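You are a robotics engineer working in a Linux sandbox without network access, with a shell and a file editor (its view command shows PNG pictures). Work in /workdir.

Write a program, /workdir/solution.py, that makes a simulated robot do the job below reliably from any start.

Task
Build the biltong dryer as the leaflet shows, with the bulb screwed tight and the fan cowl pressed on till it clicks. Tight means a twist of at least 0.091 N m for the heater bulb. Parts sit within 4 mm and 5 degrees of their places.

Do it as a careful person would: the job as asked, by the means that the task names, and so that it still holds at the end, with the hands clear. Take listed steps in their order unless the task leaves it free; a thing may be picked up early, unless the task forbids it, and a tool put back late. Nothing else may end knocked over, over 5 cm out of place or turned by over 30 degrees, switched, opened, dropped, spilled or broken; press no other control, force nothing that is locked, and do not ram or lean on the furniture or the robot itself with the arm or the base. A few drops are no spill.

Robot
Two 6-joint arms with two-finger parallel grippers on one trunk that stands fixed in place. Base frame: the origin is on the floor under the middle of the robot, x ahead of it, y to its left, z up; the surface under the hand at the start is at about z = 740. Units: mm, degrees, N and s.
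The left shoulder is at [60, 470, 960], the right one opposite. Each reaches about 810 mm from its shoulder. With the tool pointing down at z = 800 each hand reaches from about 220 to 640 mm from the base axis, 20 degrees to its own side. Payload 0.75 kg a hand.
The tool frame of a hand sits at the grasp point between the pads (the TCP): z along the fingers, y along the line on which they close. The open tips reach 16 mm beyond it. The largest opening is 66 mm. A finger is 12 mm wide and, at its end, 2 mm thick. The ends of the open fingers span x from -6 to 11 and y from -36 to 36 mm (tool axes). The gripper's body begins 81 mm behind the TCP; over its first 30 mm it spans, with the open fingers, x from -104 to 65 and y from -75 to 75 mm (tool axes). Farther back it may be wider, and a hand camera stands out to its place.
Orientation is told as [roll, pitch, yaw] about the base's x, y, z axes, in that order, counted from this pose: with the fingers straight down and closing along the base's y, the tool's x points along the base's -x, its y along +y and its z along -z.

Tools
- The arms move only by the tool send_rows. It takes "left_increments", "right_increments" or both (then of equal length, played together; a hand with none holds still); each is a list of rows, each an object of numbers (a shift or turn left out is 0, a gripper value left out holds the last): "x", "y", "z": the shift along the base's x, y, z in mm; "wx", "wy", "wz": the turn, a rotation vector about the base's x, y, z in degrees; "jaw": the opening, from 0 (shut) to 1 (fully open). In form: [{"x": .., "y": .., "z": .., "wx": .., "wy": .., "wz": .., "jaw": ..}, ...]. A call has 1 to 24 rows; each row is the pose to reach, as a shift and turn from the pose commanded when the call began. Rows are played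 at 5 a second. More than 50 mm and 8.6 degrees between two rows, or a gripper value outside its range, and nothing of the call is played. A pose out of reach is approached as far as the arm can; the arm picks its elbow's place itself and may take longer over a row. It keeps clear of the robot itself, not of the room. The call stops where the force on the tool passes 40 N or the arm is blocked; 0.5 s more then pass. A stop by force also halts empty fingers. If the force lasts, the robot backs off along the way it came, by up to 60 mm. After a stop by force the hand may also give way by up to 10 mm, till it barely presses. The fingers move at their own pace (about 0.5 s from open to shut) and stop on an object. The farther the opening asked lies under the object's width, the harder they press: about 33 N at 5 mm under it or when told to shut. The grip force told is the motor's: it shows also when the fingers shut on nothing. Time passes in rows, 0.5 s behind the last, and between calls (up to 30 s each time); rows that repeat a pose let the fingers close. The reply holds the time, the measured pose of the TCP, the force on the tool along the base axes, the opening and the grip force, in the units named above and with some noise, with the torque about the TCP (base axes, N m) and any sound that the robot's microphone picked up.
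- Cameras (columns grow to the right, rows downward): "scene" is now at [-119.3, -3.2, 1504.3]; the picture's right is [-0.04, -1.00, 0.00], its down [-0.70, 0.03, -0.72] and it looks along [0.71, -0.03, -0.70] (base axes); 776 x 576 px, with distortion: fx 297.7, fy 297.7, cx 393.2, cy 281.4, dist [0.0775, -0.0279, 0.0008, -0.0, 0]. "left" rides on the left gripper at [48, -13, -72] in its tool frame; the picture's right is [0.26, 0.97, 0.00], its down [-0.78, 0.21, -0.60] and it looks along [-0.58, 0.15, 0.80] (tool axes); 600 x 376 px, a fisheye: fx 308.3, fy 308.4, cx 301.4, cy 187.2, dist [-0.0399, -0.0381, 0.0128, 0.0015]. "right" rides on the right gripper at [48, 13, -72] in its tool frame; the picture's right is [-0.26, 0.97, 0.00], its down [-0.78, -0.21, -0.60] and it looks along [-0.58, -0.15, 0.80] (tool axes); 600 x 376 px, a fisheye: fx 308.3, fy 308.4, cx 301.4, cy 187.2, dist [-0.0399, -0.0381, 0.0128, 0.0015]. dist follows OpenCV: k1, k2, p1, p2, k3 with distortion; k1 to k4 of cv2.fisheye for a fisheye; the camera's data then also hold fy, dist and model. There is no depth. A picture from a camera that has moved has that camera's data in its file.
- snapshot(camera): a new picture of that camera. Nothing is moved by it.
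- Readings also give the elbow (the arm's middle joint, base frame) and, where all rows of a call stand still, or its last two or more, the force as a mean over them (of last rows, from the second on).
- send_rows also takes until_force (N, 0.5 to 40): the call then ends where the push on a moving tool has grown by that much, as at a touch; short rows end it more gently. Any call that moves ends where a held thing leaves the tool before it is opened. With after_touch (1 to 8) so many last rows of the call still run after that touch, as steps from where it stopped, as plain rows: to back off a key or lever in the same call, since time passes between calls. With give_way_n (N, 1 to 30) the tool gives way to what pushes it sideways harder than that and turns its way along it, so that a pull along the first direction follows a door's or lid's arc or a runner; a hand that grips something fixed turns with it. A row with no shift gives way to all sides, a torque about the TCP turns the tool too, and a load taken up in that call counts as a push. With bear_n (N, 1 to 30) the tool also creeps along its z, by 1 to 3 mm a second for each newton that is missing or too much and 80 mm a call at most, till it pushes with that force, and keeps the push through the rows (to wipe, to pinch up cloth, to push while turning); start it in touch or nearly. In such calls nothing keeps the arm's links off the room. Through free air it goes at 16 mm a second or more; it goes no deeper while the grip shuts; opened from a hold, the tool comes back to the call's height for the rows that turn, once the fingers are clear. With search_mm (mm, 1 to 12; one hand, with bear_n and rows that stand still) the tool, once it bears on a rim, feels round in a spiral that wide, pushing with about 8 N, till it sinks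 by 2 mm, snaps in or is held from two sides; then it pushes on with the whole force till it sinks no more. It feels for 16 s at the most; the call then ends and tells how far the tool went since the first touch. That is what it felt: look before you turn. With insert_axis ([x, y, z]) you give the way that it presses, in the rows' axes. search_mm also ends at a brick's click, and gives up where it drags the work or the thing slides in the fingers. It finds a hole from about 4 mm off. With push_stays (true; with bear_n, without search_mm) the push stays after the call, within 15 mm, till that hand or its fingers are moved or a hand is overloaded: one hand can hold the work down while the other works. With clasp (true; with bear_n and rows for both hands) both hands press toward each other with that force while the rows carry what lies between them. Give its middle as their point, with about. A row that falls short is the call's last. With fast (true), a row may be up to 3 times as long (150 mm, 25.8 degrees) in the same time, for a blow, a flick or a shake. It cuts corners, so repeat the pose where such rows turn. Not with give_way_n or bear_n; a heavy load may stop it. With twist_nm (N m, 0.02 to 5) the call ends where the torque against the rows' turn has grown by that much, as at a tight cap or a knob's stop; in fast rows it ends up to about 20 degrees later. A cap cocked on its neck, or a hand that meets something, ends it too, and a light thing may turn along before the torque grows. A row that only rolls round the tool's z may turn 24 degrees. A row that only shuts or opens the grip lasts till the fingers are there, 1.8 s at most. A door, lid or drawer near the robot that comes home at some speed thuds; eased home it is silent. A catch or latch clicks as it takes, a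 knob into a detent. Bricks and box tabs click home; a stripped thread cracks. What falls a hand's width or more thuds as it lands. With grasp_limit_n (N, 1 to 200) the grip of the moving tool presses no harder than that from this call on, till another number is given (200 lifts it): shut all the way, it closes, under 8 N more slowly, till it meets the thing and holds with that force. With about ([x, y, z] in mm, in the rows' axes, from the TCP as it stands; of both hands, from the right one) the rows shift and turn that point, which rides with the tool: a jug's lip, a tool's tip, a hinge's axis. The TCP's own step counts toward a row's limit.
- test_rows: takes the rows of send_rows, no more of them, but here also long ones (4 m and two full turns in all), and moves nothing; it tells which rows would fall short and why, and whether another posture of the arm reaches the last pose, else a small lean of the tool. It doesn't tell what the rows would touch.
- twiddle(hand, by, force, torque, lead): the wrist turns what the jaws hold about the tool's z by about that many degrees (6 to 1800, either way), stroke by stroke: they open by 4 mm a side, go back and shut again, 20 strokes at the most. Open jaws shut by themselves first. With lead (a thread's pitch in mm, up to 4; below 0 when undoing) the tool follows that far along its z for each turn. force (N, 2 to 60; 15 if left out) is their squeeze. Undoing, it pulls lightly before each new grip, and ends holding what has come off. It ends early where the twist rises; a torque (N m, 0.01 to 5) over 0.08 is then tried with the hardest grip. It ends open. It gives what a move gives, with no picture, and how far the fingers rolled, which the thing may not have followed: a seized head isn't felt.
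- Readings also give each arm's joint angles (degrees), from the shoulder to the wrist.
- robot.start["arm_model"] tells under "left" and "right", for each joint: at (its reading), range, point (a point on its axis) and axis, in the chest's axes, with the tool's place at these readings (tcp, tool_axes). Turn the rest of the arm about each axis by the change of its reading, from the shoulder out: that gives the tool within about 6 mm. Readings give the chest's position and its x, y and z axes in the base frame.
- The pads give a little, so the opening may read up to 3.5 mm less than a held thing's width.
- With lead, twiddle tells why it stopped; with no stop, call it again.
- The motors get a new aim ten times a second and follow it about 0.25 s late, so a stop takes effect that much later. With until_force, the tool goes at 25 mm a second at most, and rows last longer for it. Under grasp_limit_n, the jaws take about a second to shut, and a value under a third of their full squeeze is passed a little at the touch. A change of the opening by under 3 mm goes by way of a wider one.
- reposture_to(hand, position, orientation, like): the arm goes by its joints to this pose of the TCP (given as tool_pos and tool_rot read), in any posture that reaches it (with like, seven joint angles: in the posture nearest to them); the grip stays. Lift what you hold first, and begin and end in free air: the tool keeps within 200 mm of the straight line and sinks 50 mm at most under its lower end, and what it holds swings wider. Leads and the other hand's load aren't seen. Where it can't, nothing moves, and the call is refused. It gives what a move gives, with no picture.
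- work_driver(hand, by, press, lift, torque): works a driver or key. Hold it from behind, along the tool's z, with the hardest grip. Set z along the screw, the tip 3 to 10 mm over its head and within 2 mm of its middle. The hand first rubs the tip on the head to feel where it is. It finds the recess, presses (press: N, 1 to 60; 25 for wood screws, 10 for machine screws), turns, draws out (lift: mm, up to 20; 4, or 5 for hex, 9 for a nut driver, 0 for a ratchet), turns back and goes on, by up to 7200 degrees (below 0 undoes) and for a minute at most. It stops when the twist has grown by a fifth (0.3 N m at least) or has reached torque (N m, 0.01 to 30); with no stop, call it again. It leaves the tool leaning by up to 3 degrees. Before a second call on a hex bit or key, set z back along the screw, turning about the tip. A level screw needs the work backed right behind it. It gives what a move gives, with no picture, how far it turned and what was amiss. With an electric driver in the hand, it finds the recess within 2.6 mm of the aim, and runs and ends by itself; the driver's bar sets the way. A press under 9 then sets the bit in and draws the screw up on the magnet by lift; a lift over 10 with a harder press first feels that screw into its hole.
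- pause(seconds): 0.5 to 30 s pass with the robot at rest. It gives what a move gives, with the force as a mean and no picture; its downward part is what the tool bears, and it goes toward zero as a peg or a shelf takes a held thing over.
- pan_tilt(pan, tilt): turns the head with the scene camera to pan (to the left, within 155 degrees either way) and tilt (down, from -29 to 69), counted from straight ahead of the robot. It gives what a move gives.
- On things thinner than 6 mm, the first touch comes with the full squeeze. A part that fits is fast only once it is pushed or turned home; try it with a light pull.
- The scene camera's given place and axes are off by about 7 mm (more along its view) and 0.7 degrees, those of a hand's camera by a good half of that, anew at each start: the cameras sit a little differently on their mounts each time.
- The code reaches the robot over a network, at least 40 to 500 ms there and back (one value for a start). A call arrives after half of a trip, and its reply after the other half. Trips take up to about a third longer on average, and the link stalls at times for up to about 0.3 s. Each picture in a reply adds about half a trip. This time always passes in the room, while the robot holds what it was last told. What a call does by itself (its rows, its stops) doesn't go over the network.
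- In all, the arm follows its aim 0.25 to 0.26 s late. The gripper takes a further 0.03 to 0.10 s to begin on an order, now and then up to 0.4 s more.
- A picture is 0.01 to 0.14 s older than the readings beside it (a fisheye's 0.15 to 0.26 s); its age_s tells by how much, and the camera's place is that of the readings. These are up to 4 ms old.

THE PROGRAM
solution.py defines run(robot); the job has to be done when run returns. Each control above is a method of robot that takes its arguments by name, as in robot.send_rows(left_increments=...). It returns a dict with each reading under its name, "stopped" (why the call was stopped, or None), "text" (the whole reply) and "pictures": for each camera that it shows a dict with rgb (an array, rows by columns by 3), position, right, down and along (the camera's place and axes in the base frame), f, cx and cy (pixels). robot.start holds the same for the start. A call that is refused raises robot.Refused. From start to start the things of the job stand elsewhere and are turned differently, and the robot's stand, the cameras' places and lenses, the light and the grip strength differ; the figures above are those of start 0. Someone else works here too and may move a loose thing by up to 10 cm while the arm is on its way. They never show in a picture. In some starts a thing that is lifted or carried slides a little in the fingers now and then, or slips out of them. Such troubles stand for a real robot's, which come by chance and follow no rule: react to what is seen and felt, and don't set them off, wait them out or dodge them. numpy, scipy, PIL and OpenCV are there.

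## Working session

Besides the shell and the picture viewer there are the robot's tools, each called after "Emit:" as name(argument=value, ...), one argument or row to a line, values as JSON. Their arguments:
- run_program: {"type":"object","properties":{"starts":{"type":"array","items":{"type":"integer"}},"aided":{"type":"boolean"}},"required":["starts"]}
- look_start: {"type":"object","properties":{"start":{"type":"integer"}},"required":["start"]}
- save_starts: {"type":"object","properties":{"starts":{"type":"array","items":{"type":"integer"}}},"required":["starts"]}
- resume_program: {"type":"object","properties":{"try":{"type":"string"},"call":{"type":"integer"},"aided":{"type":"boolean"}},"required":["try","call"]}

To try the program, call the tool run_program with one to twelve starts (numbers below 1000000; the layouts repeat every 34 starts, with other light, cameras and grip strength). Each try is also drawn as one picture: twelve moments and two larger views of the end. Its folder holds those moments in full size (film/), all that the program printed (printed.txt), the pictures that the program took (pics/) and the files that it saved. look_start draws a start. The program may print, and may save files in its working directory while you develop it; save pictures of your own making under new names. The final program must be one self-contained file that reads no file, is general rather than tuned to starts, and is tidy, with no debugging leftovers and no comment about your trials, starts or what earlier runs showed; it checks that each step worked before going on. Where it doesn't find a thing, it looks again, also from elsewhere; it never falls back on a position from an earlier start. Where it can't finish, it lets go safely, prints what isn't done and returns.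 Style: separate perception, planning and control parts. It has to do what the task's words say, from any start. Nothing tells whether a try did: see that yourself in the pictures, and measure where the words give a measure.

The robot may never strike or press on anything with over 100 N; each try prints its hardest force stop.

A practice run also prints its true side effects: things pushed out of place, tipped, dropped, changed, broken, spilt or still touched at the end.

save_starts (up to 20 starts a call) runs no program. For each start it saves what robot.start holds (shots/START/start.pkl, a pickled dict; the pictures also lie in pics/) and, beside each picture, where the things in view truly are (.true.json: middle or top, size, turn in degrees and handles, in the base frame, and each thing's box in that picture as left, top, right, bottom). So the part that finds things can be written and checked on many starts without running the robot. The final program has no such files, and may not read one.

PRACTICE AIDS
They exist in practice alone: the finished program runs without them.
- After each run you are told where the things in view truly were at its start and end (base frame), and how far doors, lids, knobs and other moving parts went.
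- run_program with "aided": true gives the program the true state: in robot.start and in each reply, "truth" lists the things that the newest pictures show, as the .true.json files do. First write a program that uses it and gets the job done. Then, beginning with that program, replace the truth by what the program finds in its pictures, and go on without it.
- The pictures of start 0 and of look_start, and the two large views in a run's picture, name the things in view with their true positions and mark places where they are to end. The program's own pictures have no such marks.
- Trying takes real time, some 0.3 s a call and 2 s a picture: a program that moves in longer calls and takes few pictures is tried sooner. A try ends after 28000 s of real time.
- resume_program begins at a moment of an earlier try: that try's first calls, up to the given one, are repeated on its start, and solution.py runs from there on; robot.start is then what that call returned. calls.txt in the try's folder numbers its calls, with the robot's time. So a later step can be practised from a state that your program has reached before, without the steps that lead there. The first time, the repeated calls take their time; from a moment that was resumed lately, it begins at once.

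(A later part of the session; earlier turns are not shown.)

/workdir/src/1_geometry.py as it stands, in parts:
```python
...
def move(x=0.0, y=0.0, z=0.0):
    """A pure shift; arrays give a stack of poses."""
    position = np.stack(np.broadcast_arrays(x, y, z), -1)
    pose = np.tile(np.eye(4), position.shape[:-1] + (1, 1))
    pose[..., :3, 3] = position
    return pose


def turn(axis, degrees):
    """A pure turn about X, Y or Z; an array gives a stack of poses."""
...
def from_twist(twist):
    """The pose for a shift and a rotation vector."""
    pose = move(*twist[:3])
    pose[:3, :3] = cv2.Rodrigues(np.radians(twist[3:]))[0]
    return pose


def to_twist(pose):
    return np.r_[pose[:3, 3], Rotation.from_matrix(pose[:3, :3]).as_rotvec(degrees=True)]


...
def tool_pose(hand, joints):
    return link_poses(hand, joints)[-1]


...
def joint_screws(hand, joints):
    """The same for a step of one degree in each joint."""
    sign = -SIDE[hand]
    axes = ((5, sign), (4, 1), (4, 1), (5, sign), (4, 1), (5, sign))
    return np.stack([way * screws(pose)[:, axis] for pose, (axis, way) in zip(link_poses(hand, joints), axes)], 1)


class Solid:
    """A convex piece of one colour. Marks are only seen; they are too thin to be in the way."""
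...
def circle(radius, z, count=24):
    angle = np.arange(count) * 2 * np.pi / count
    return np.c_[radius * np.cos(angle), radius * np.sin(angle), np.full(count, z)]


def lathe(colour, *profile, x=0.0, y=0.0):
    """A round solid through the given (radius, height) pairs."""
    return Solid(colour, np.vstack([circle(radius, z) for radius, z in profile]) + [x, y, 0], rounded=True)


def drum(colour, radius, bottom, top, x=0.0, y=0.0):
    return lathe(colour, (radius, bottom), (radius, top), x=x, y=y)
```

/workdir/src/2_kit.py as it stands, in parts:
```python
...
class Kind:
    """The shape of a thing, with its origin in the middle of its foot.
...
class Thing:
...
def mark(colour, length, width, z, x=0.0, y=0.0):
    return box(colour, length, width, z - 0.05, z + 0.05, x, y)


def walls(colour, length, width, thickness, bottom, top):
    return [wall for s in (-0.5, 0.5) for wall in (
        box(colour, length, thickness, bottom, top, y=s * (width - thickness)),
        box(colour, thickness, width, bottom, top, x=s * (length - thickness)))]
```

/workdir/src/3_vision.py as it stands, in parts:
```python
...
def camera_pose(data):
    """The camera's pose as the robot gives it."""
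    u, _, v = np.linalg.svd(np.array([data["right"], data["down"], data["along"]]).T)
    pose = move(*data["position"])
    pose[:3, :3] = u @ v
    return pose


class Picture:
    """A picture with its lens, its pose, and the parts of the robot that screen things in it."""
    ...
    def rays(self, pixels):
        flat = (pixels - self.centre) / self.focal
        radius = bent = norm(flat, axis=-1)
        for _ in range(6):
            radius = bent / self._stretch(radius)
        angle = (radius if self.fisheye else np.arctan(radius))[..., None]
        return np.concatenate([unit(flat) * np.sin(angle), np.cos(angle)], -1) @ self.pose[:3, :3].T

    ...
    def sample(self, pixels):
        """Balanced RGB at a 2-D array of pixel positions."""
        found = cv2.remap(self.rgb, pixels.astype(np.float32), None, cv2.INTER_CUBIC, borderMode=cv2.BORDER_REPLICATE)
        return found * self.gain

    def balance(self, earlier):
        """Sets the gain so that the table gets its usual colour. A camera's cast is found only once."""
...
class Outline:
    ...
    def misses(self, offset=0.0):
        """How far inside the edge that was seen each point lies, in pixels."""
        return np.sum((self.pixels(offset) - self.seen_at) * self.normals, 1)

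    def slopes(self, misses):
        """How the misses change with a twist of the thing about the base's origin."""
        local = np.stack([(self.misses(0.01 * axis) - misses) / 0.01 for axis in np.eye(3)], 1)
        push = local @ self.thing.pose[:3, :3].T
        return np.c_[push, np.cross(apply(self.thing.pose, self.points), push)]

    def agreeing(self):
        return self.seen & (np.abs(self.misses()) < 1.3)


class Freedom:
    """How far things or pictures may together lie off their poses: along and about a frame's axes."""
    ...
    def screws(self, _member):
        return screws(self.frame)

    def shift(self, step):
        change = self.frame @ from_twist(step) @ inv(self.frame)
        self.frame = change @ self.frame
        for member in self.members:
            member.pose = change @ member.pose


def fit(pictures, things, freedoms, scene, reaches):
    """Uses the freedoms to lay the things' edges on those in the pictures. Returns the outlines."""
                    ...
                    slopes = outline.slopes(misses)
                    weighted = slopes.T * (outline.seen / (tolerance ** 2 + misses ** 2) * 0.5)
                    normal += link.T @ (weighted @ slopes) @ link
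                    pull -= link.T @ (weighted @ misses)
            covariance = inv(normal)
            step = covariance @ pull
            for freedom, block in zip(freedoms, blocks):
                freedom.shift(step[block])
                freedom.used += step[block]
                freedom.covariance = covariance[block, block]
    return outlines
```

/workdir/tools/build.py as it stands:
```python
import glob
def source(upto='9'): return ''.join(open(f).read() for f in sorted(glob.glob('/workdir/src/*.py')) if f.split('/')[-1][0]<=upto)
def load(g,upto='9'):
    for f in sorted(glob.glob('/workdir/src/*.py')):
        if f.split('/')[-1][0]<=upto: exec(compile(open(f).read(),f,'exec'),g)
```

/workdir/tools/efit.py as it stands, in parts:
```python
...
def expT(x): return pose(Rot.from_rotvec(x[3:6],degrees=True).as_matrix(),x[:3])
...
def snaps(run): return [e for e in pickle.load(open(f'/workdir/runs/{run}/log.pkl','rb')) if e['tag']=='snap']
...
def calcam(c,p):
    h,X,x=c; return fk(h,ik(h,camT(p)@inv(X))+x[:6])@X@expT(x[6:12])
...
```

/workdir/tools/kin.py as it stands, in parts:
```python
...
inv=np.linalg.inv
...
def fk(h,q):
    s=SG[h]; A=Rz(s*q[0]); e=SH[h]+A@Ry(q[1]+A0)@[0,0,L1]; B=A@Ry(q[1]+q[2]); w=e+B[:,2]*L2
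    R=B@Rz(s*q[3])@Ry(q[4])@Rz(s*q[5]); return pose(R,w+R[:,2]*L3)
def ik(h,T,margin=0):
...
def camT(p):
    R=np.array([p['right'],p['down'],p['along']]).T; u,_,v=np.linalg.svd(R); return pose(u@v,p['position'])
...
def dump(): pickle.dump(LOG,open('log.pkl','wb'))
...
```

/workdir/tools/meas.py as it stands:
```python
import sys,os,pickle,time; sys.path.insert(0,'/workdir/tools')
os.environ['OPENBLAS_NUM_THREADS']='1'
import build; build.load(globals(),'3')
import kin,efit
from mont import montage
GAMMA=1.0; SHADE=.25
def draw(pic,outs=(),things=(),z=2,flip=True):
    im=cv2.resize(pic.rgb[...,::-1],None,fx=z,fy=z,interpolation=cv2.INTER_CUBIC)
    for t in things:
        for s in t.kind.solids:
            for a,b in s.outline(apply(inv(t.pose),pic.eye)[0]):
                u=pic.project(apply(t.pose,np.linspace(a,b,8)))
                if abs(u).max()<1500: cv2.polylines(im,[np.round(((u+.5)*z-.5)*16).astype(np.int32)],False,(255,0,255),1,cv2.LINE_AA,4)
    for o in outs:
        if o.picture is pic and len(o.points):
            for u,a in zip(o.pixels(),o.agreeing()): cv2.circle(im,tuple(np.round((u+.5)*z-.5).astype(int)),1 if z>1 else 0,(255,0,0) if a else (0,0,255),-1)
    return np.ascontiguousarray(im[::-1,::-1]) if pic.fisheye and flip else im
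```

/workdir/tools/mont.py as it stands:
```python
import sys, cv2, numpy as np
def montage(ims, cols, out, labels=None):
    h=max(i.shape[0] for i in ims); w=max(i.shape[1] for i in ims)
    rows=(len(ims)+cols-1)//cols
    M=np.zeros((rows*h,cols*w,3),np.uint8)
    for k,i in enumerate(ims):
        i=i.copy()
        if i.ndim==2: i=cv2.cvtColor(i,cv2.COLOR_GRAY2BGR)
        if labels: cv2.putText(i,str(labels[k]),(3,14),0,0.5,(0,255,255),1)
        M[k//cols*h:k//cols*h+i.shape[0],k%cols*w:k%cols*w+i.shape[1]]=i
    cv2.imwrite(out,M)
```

View /workdir/view/m1.png

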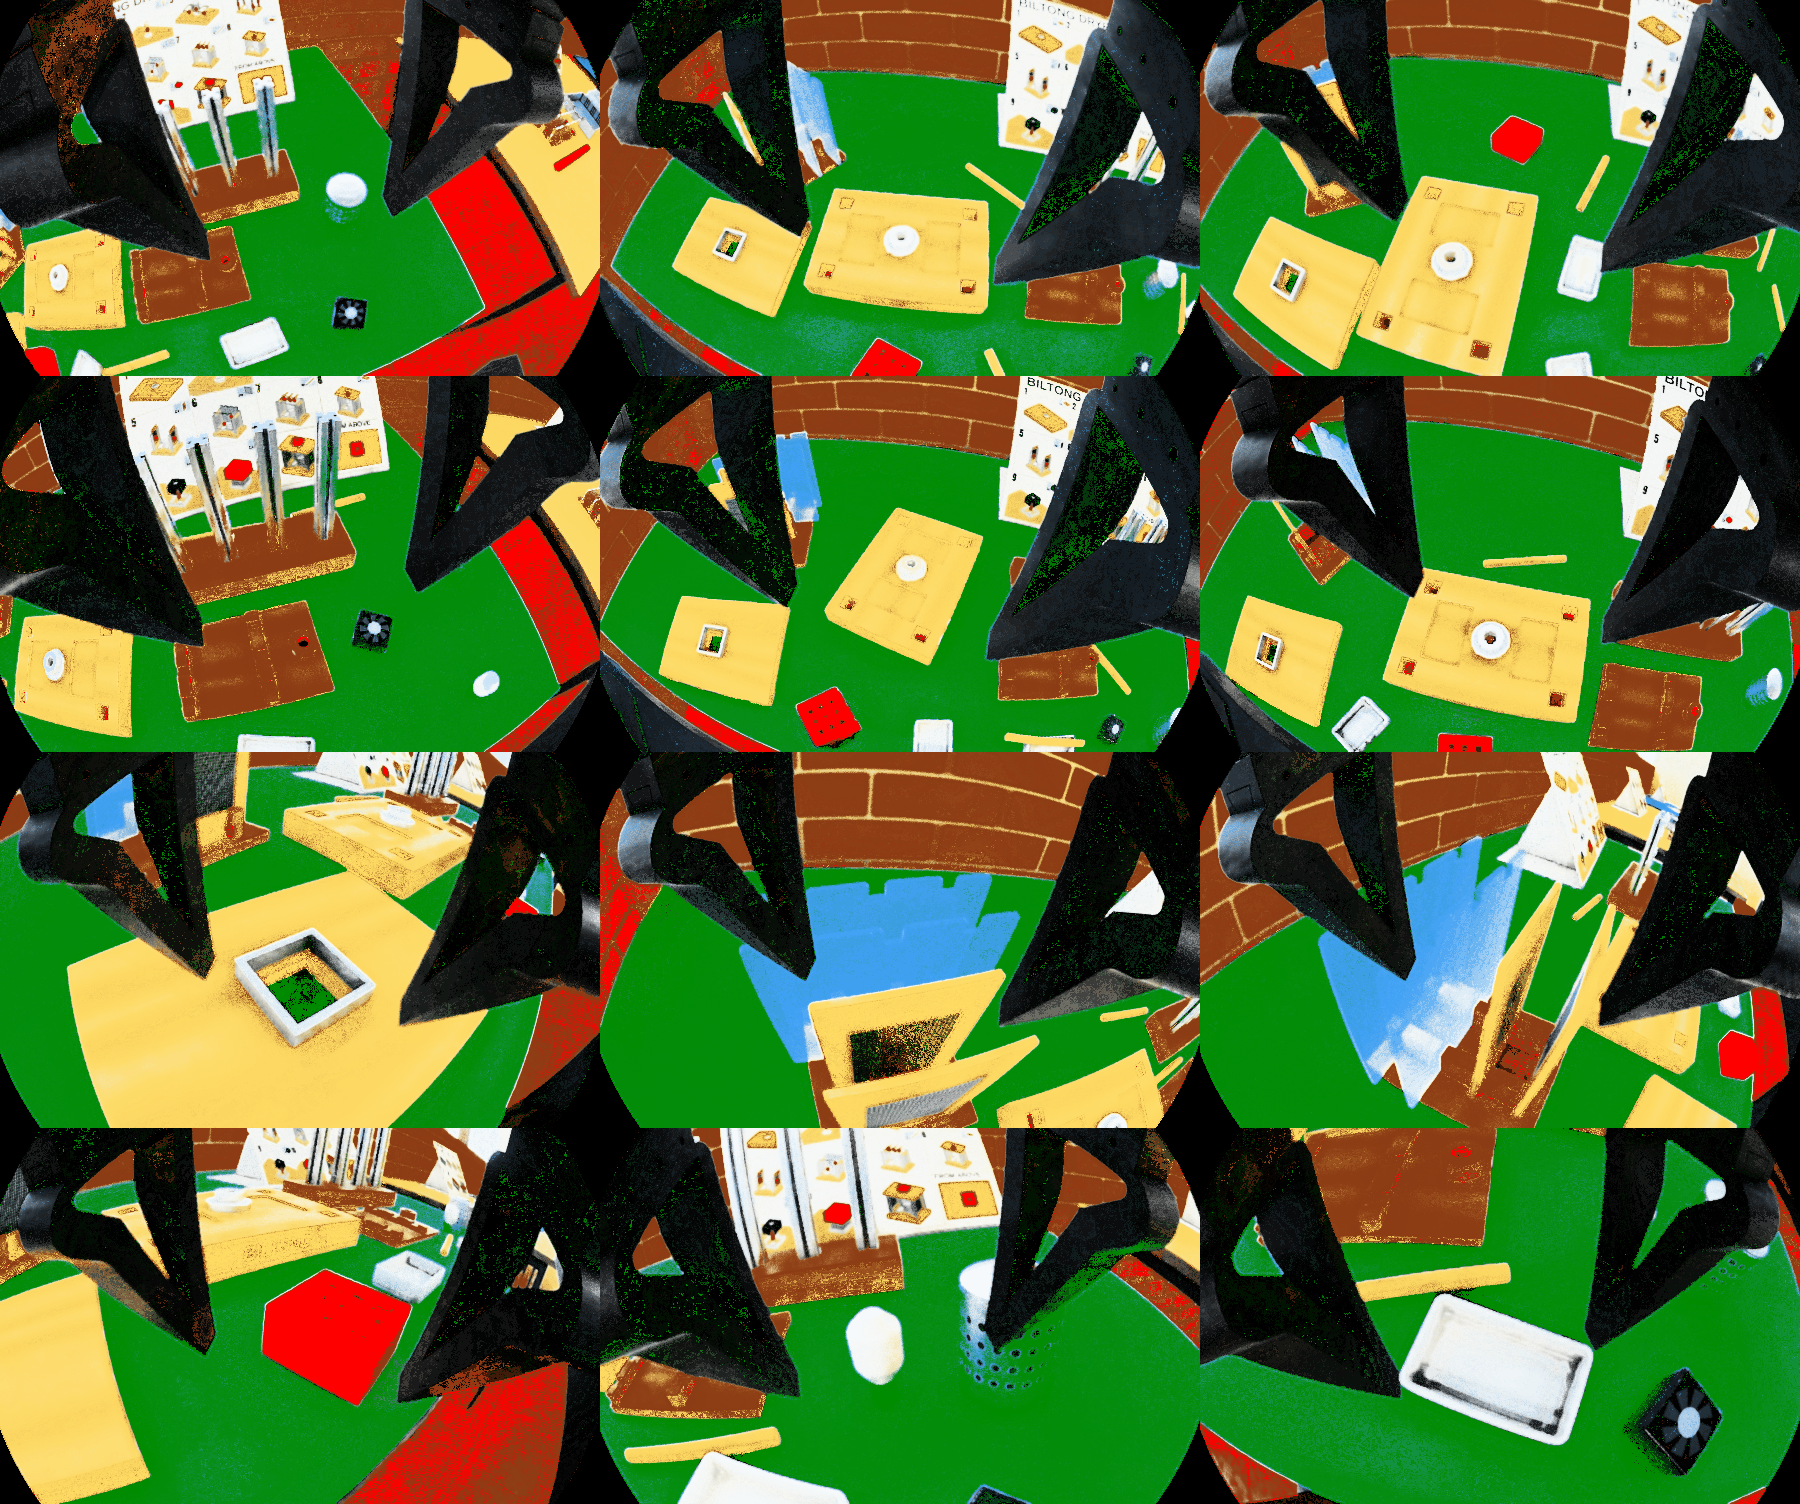

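```bash
cd /workdir && cat >> tools/meas.py <<'E'
def finger_kind(g):
    blade=Solid(BLACK,[(g['xf'],0,g['zt']),(g['xb'],0,g['zt']),(g['xf']+1,g['yt'],g['zt']),(g['xb'],g['yt'],g['zt']),(g['xf2'],0,-45),(g['xf2']+3,14,-45),(g['xb2'],0,-20),(g['xb3'],g['y3'],-20)])
    root=Solid(UNSEEN,[(x,y,z) for z,xs,ys in ((-21,(-10,19),(1,16)),(-44,(-18,30),(1,28)),(-75,(-34,34),(-1,27))) for x in xs for y in ys])
    return Kind('finger',360,[blade,root])
GF=dict(xf=-3.5,xb=6,zt=16,yt=1,xf2=-25,xb2=17,xb3=17,y3=14)
MIRROR=np.diag([1.,-1,1,1])
def fingers(tool,gap,k): return [Thing(k,tool@move(y=gap/2)),Thing(k,tool@MIRROR@move(y=gap/2))]
def fitdims(pics,groups,freedoms,scene,reaches,bias=False):
    """groups: (maker,g,free,things)"""
    things=[t for gr in groups for t in gr[3]]
    for reach in reaches:
        outs=fit(pics,things,freedoms,scene,[reach]); nf=sum(len(f.spread) for f in freedoms); names=[(i,k) for i,gr in enumerate(groups) for k in gr[2]]
        pert={(i,k):groups[i][0]({**groups[i][1],k:groups[i][1][k]+.01}) for i,k in names}
        st=np.r_[np.concatenate([f.spread for f in freedoms])**-2.,np.full(len(names),1/9.),1e-2 if bias else 1e9]; H=np.diag(st); b=-st*np.r_[np.concatenate([f.used for f in freedoms]),np.zeros(len(names)+1)]; R=[]
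        for o in outs:
            if not o.seen.any(): continue
            r=o.misses(); W=o.slopes(r); J=np.zeros((len(r),len(st))); c=0; R.append(r[o.seen])
            for f in freedoms:
                for m,sg in ((o.thing,1),(o.picture,-1)):
                    if m in f.members: J[:,c:c+len(f.spread)]+=sg*W@f.screws(m)
                c+=len(f.spread)
            gi=[i for i,gr in enumerate(groups) if o.thing in gr[3]][0]; K=o.thing.kind
            if groups[gi][2]:
                C=np.vstack([s.corners for s in K.solids]); off=np.cumsum([0]+[len(s.corners) for s in K.solids])
                I=np.vstack([norm(s.edges[:,:,None]-s.corners,axis=-1).argmin(-1)+off[i] for i,s in enumerate(K.solids)]); A,B=C[I[:,0]],C[I[:,1]]
                t=np.clip(((o.points[:,None]-A)*(B-A)).sum(-1)/((B-A)**2).sum(-1),0,1); e=norm(o.points[:,None]-A-t[...,None]*(B-A),axis=-1).argmin(1); t=t[np.arange(len(e)),e][:,None]
                for j,(i,k) in enumerate(names):
                    if i==gi:
                        D=np.vstack([s.corners for s in pert[i,k].solids])-C; J[:,nf+j]=(o.misses(D[I[e,0]]*(1-t)+D[I[e,1]]*t)-r)/.01
            l=o.picture.sample(o.seen_at[:,None]+o.normals[:,None]*np.array([2,-2])[:,None]).mean(2); J[:,-1]=(l[:,0]-l[:,1])/(l.sum(1)+1)
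            w=o.seen/((.3*reach)**2+r**2)*.5; H+=(J.T*w)@J; b-=(J.T*w)@r
        x=np.linalg.solve(H,b); sd=np.sqrt(np.diag(inv(H))); c=0
        for f in freedoms: f.shift(x[c:c+len(f.spread)]); f.used+=x[c:c+len(f.spread)]; c+=len(f.spread)
        for j,(i,k) in enumerate(names): groups[i][1][k]+=x[nf+j]
        for mk,g,fr,ts in groups:
            K=mk(g)
            for t in ts: t.kind=K
    print('med %.3f'%np.median(abs(np.concatenate(R))),'bias %.2f'%x[-1],' '.join('%s=%.2f(%.2f)'%(k,groups[i][1][k],sd[nf+j]) for j,(i,k) in enumerate(names)))
    return outs
def k_base(g): return Kind('base',180,[box(WOOD,g['w'],g['h'],0,g['H']),drum(WHITE,g['r1'],g['H'],g['z1']),drum(WHITE,g['r2'],g['z1'],g['z2']),drum(DARK,g['r3'],g['z2']-.05,g['z2']+.05)]+[mark(DARK,g['s'],g['s'],g['H'],x*g['sx'],y*g['sy']) for x in(-1,1) for y in(-1,1)])
def k_lid(g): return Kind('lid',180,[box(WOOD,g['w'],g['h'],0,g['H']),box(UNSEEN,g['c'],g['c'],g['H'],g['Hc'])]+walls(BRIGHT,g['c'],g['c'],g['t'],g['Hc']-.05,g['Hc']+.05))
def k_cowl(g): return Kind('cowl',90,[box(RED,g['w'],g['h'],0,g['H'])])
def k_fan(g): return Kind('fan',90,[box(BLACK,g['w'],g['w'],0,g['H']),drum(WHITE,g['r'],g['H']-.05,g['H']+.05)])
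def k_dish(g): return Kind('dish',180,walls(WHITE,g['w'],g['h'],3,0,g['H'])+[box(WHITE,g['w']-1,g['h']-1,0,3)])
def k_bulb(g): return Kind('bulb',0,[drum(METAL,g['r0'],0,g['z0']),lathe(WHITE,(g['r1'],g['z0']),(g['r'],g['z1']),(g['r'],g['z2']),(g['r3'],g['H']))])
def k_shield(g): return Kind('shield',0,[drum(UNSEEN,g['r'],0,g['H']),drum(WHITE,g['r'],g['H']-.05,g['H']+.05)])
def k_post(g): return Kind('post',90,[box(UNSEEN,20,20,0,190),mark(BRIGHT,g['c'],g['c'],190)]+[mark(BRIGHT,(g['w']-g['s'])/2,(g['w']-g['s'])/2,190,x*(g['w']+g['s'])/4,y*(g['w']+g['s'])/4) for x in(-1,1) for y in(-1,1)])
def k_block(g): return Kind('block',180,[box(BROWN,g['w'],g['h'],0,g['H'],g.get('x',0),g.get('y',0))])
def k_tray(g): return Kind('tray',360,[box(BROWN,g['w'],g['h'],0,g['H']),drum(UNSEEN,13,g['H'],g['zr'],g['xr'],g['yr']),drum(DARK,g['r'],g['zr']-.05,g['zr']+.05,g['xr'],g['yr'])]+[box(UNSEEN,12,100,g['H'],20,x) for x in (-70,10)])
def k_mesh(g): return Kind('mesh',180,[box(WOOD,g['w'],4,0,g['H']),box(BLACK,g['mw'],4.1,g['m0'],g['m1'])])
def k_pane(g):
    e=[-g['w']/2]+[x*g['p']+s*g['n']/2 for x in(-1,0,1) for s in(-1,1)]+[g['w']/2]
    return Kind('pane',180,[box(BLUE,g['w'],4,0,g['zn'])]+[box(BLUE,e[i+1]-e[i],4,g['zn'],g['H'],(e[i]+e[i+1])/2) for i in (0,2,4,6)])
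def k_rod(g): return Kind('rod',180,[Solid(WOOD,np.vstack([circle(g['r'],z,16) for z in(-g['l']/2,g['l']/2)])[:,::-1]+[0,0,g['r']])])
def pics0():
    S=efit.snaps('006_start0')+[s for s in efit.snaps('008_start0') if s['name']=='rand']; C=pickle.load(open('/workdir/view/cal0.pkl','rb')); st=pickle.load(open('/workdir/shots/0/start.pkl','rb'))['pictures']; out=[]; FK=finger_kind(GF)
    for s in S:
        h=s['h']; p0=Picture(h,st[h],camera_pose(st[h]),[]); p0.balance(None); _,Xn,x=C[h]; q=kin.ik(h,kin.camT(s['pic'])@inv(Xn))
        p=Picture(h,s['pic'],efit.calcam(C[h],s['pic']),fingers(kin.fk(h,q+x[:6]),66.2,FK),q); p.balance(p0.gain); out.append(p)
    return out
def at(x,y,yaw,z=740): return move(x,y,z)@turn(Z,yaw)
def onz(p,u,v,z):
    r=p.rays(np.array([[599.-u,375-v]] if p.fisheye else [[u*1.,v]]))[0]; return p.eye+r*(z-p.eye[2])/r[2]
E
cat > /tmp/b.py <<'E'
exec(open('/workdir/tools/meas.py').read())
P=pics0()
G=dict(base=(k_base,dict(w=230,h=160,H=30,r1=22.4,z1=39,r2=15,z2=48,r3=7.5,s=21,sx=90,sy=55),[at(495,11,-88)]),
lid=(k_lid,dict(w=226,h=156,H=15,c=48,t=3,Hc=29),[at(387,274,-95)]),
cowl=(k_cowl,dict(w=54,h=54,H=30),[at(327,67,8)]),fan=(k_fan,dict(w=40,H=25,r=8),[at(322,-410,-38)]),
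dish=(k_dish,dict(w=46,h=76,H=18),[at(335,-81,-174),at(331,-333,-14)]),
bulb=(k_bulb,dict(r0=7,z0=16,r1=7.5,z1=26,r=13,z2=46,r3=5,H=54),[at(425,-385,0)]),
shield=(k_shield,dict(r=27,H=66),[at(416,-459,0)]),post=(k_post,dict(c=10,w=20,s=6),[at(585,y,-90,750) for y in(-200,-260,-320,-380)]),
stand=(k_block,dict(w=240,h=60,H=35),[at(585,-290,-90)]),rack=(k_block,dict(w=130,h=180,H=14),[at(630,236.5,-80)]),
tray=(k_tray,dict(w=165,h=115,H=6,zr=20,xr=62,yr=15,r=7.5),[at(455,-215,-92)]),
mesh=(k_mesh,dict(w=98,H=166,mw=74,m0=14,m1=140),[at(571,226,-80,754),at(610,233,-80,754)]),
pane=(k_pane,dict(w=168,H=166,zn=156,n=12,p=45),[at(649,240,-80,754),at(689,247,-80,754)]),
rod=(k_rod,dict(r=5,l=122),[at(648,-123,85),at(524,-183,92),at(368,-274,105)]))
T={n:[Thing(mk(g),p) for p in ps] for n,(mk,g,ps) in G.items()}; scene=sum(T.values(),[])
E
cat > /tmp/a.py <<'E'
exec(open('/tmp/b.py').read())
print(onz(P[21],292,225,794),onz(P[20],272,183,794),onz(P[24],314,238,765),onz(P[23],488,294,765),onz(P[13],327,220,770),onz(P[14],340,178,770))
print([onz(P[6],u,v,740) for u,v in((272,98),(378,134))],onz(P[15],124,277,740),onz(P[20],398,100,740),onz(P[9],272,45,740))
montage([draw(P[i],things=scene,z=1) for i in (1,4,6,13,16,17,20,22,24,36,38,40)],3,'view/m1.png')
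E
time python /tmp/a.py
```

```text
[ 409.63 -392.23  794.  ] [ 411.04 -390.62  794.  ] [ 309.84 -424.27  765.  ] [ 310.02 -423.8   765.  ] [310.01  50.82 770.  ] [311.39  56.07 770.  ]
[array([ 932.44, -143.02,  740.  ]), array([ 693.03, -188.25,  740.  ])] [ 681.1  -182.03  740.  ] [ 727.64 -569.28  740.  ] [ 865.67 -148.73  740.  ]
real	0m1.220s
user	0m1.073s
sys	0m0.092s
```

View /workdir/view/m1.png

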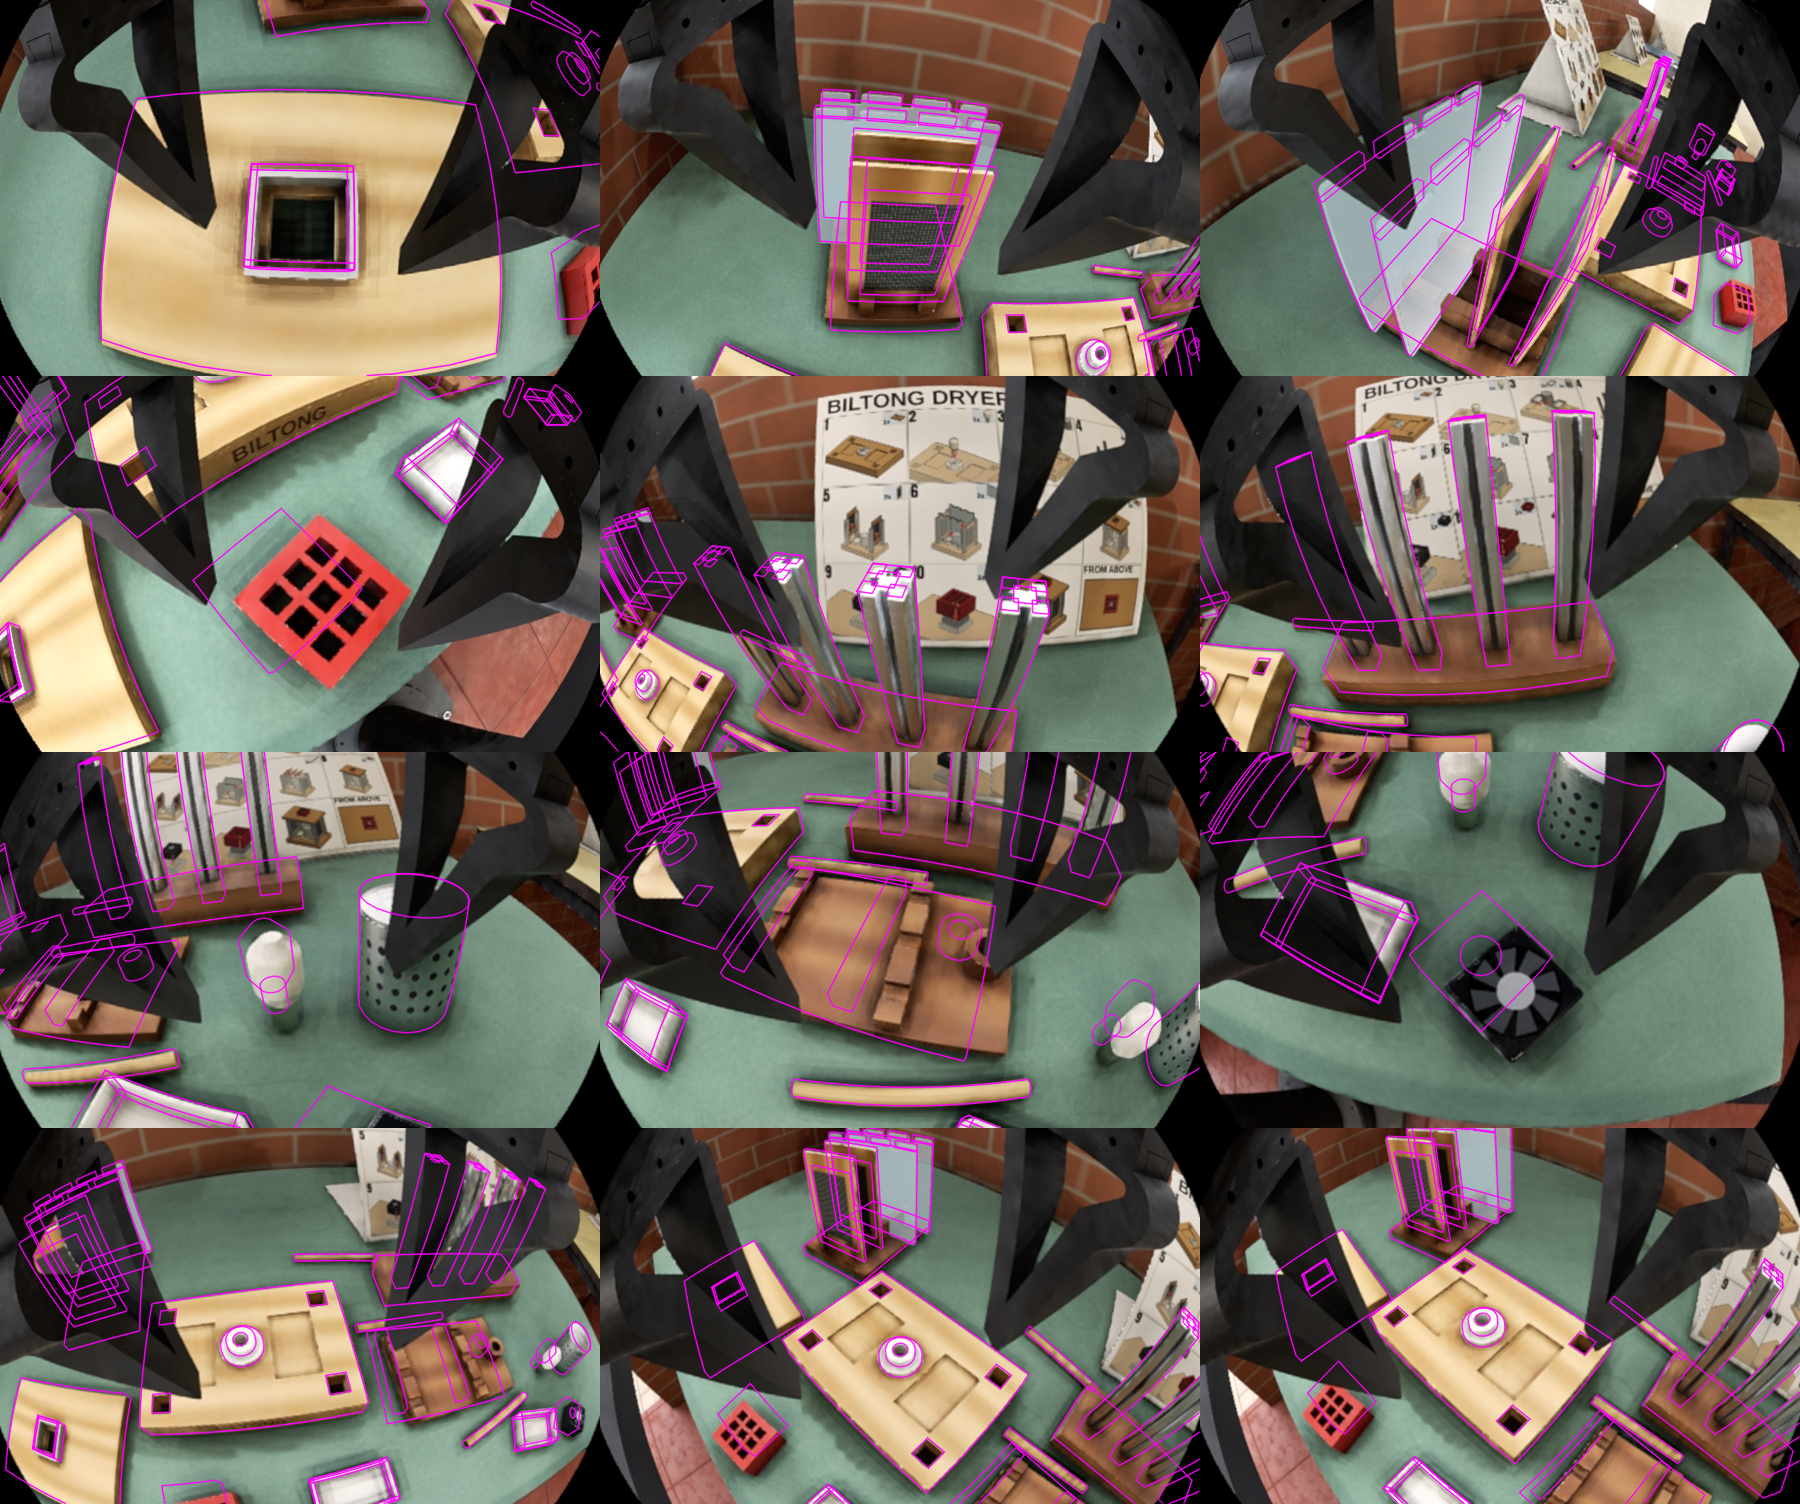

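```bash
cd /workdir && cat >> src/3_vision.py <<'E'


class Calibration:
    """An arm's joint offsets and the true mount of its camera. It serves fit as a freedom."""

    def __init__(self, hand):
        self.hand = hand
        self.given_mount = (move(48.45, -12.87 * SIDE[hand], -72.37 + 0.33 * SIDE[hand])
                            @ turn(Z, 165.16 * SIDE[hand]) @ turn(Y, 36.64) @ turn(Z, -90))
        self.mount = self.given_mount
        self.members = []
        self.spread = np.array([3.0] * 6 + [MOUNT] * 3 + [0.4] * 3)
        self.used = np.zeros(12)
        self.covariance = np.diag(self.spread ** 2)

    def true_tool(self, joints):
        return tool_pose(self.hand, joints + self.used[:6])

    def joints_for(self, true_tool):
        return joints_for(self.hand, true_tool) - self.used[:6]

    def camera(self, joints):
        return self.true_tool(joints) @ self.mount

    def screws(self, picture):
        return np.c_[joint_screws(self.hand, picture.joints + self.used[:6]), screws(self.true_tool(picture.joints))]

    def shift(self, step):
        tools = [self.true_tool(picture.joints) for picture in self.members]
        self.used[:6] += step[:6]
        for picture, old in zip(self.members, tools):
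            new = self.true_tool(picture.joints)
            picture.pose = new @ from_twist(step[6:]) @ inv(old) @ picture.pose
            for finger in picture.screens[:2]:
                finger.pose = new @ inv(old) @ finger.pose
        self.used[6:] += step[6:]
        self.mount = from_twist(step[6:]) @ self.mount
E
python - <<'E'
import re
s=open('/workdir/src/3_vision.py').read()
s=s.replace("""                freedom.used += step[block]\n""","").replace("""        self.frame = change @ self.frame\n""","""        self.frame, self.used = change @ self.frame, self.used + step\n""")
open('/workdir/src/3_vision.py','w').write(s)
s=open('/workdir/tools/meas.py').read()
s=s.replace(" f.used+=x[c:c+len(f.spread)];","").replace("SHADE=.25","SHADE=.25; MOUNT=4.")
open('/workdir/tools/meas.py','w').write(s)
s=open('/tmp/b.py').read()
s=s.replace("at(327,67,8)","at(310,52,8)").replace("at(322,-410,-38)","at(310,-424,-38)").replace("at(425,-385,0)","at(410,-391,0)").replace("at(455,-215,-92)","at(457,-232,-88)").replace("c=48","c=51").replace("h=60,H=35","h=70,H=30").replace("r=27,H=66","r=26,H=66").replace("w=165,h=115","w=160,h=120").replace("h=180,H=14","h=170,H=14")
s+='''
C0=pickle.load(open('/workdir/view/cal0.pkl','rb')); CAL={}
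for h in HANDS:
    c=CAL[h]=Calibration(h); c.used[:6]=C0[h][2][:6]; c.mount=C0[h][1]@efit.expT(C0[h][2][6:12]); c.members=[p for p in P if p.camera==h]
SP=dict(post=(3,3,.5,.5,.5,2),mesh=(3,3,.5,2,.3,2),pane=(3,3,.5,2,.3,2))
FR=list(CAL.values())+[Freedom([p],p.pose,[.3]*3+[.05]*3) for p in P]+[Freedom([t],t.pose,SP.get(n,(5,5,.05,.02,.02,3))) for n in T for t in T[n]]
'''
open('/tmp/b.py','w').write(s)
E
cat > /tmp/a.py <<'E'
exec(open('/tmp/b.py').read())
t0=time.time(); fit(P,scene,FR,scene,[10,6]); print(time.time()-t0)
FREE=dict(base='H r1 z1 r2 z2 r3 s',lid='H c t Hc',cowl='w h H',fan='w H r',dish='w h H',bulb='r0 z0 r1 z1 r z2 r3 H',shield='r H',post='c w s',stand='w h H',rack='w h H',tray='w h H zr xr yr r',mesh='w H mw m0 m1',pane='w H zn n p',rod='r l')
gr=[(G[n][0],G[n][1],FREE[n].split(),T[n]) for n in G]
outs=fitdims(P,gr,FR,scene,[8,5,3,2,2],True)
for n in G: print(n,{k:round(float(v),1) for k,v in G[n][1].items()},[(np.round(to_twist(t.pose)[[0,1,2,5]],1)) for t in T[n]], '%.2f'%np.concatenate([o.agreeing() for o in outs if o.thing in T[n]]).mean())
print([c.used for c in CAL.values()]); print(np.array([f.used for f in FR[2:2+len(P)]]).std(0)); print(np.array([norm(f.used[:3]) for f in FR[2:2+len(P)]]))
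pickle.dump(([p.pose for p in P],{n:(G[n][1],[t.pose for t in T[n]]) for n in G},{h:(c.used,c.mount) for h,c in CAL.items()}),open('view/fit0.pkl','wb'))
montage([draw(P[i],outs,z=2)[100:700,150:1050] for i in (2,6,5,16,20,22)],2,'view/m1.png')
E
time python /tmp/a.py
```

```text
4.74057936668396
med 0.235 bias -0.27 H=30.66(0.07) r1=22.33(0.06) z1=39.67(0.16) r2=16.42(0.12) z2=47.46(0.13) r3=7.50(0.07) s=20.91(0.07) H=16.41(0.11) c=49.96(0.07) t=3.91(0.05) Hc=28.26(0.11) w=57.91(0.07) h=57.91(0.08) H=29.97(0.10) w=38.47(0.09) H=24.06(0.15) r=7.33(0.05) w=45.39(0.08) h=73.78(0.14) H=17.71(0.13) r0=7.23(0.08) z0=18.05(0.30) r1=7.76(0.25) z1=27.45(0.22) r=12.77(0.04) z2=46.41(0.18) r3=6.07(0.40) H=53.80(0.32) r=27.18(0.04) H=60.98(0.12) c=10.20(0.11) w=19.82(0.08) s=5.10(0.08) w=239.51(0.16) h=78.84(0.13) H=32.56(0.12) w=139.91(0.13) h=167.03(2.87) H=12.73(0.19) w=163.46(0.15) h=111.12(0.12) H=8.89(0.15) zr=18.92(0.45) xr=60.22(1.04) yr=14.51(1.14) r=4.92(0.88) w=97.83(0.10) H=164.74(0.23) mw=66.06(0.10) m0=27.29(0.15) m1=137.65(0.20) w=168.38(0.18) H=165.49(0.30) zn=154.44(0.38) n=11.65(0.34) p=50.12(0.25) r=4.87(0.02) l=120.68(0.17)
base {'w': 230.0, 'h': 160.0, 'H': 30.7, 'r1': 22.3, 'z1': 39.7, 'r2': 16.4, 'z2': 47.5, 'r3': 7.5, 's': 20.9, 'sx': 90.0, 'sy': 55.0} [array([493.7,  11.7, 740.2, -88.2])] 0.93
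lid {'w': 226.0, 'h': 156.0, 'H': 16.4, 'c': 50.0, 't': 3.9, 'Hc': 28.3} [array([384.3, 274. , 740. , -95.1])] 0.97
cowl {'w': 57.9, 'h': 57.9, 'H': 30.0} [array([311. ,  52. , 739.9,  13.7])] 0.94
fan {'w': 38.5, 'H': 24.1, 'r': 7.3} [array([ 309.8, -424. ,  740. ,  -41.5])] 0.80
dish {'w': 45.4, 'h': 73.8, 'H': 17.7} [array([ 334. ,  -80.4,  740. , -174.1]), array([ 330.6, -333. ,  740.1,  -13.8])] 0.81
bulb {'r0': 7.2, 'z0': 18.1, 'r1': 7.8, 'z1': 27.4, 'r': 12.8, 'z2': 46.4, 'r3': 6.1, 'H': 53.8} [array([ 410.7, -388.6,  740. ,    0.7])] 0.87
shield {'r': 27.2, 'H': 61.0} [array([ 415.6, -458.2,  740. ,   -0.3])] 0.90
post {'c': 10.2, 'w': 19.8, 's': 5.1} [array([ 584.6, -199.3,  748.7,  -90.3]), array([ 584.6, -259.1,  749.2,  -90.1]), array([ 585.3, -318.9,  749.1,  -89.8]), array([ 584.6, -379.4,  749.2,  -90. ])] 0.78
stand {'w': 239.5, 'h': 78.8, 'H': 32.6} [array([ 584.8, -289.1,  740.1,  -89.9])] 0.94
rack {'w': 139.9, 'h': 167.0, 'H': 12.7} [array([632.1, 238.9, 740.1, -80. ])] 0.93
tray {'w': 163.5, 'h': 111.1, 'H': 8.9, 'zr': 18.9, 'xr': 60.2, 'yr': 14.5, 'r': 4.9} [array([ 451.7, -231. ,  740.1,  -86.8])] 0.87
mesh {'w': 97.8, 'H': 164.7, 'mw': 66.1, 'm0': 27.3, 'm1': 137.7} [array([568.8, 227.8, 753.7, -80.1]), array([607.6, 235.5, 752.8, -80.4])] 0.82
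pane {'w': 168.4, 'H': 165.5, 'zn': 154.4, 'n': 11.7, 'p': 50.1} [array([647.7, 241.8, 753.4, -80.1]), array([687.3, 248.4, 753.6, -80.2])] 0.74
rod {'r': 4.9, 'l': 120.7} [array([ 646.6, -121.7,  739.9,   85.8]), array([ 523.4, -181.8,  739.9,   92.4]), array([ 367.6, -273.7,  739.9,  105.3])] 0.97
[array([-1.7 , -0.2 , -0.04,  4.17,  1.08, -1.41,  0.48, -0.14, -1.01,  0.06,  0.02,  0.03]), array([-0.23,  0.22, -0.32,  0.61,  0.25, -1.35, -0.75,  0.37,  1.29,  0.08,  0.21, -0.02])]
[0.35 0.29 0.33 0.04 0.05 0.05]
[1.   0.69 0.24 0.65 0.61 0.91 0.95 0.61 0.12 0.43 0.94 0.44 0.57 0.35 0.74 0.6  0.32 0.62 0.58 0.32 0.36 0.54 0.36 0.63 0.67 0.61 0.91 0.14 0.63 0.24 0.3  0.23 1.02
 0.53 0.24 0.22 0.14 0.27 0.62 0.31 0.41 0.54 0.43 0.26]
real	0m23.844s
user	0m23.089s
sys	0m0.179s
```

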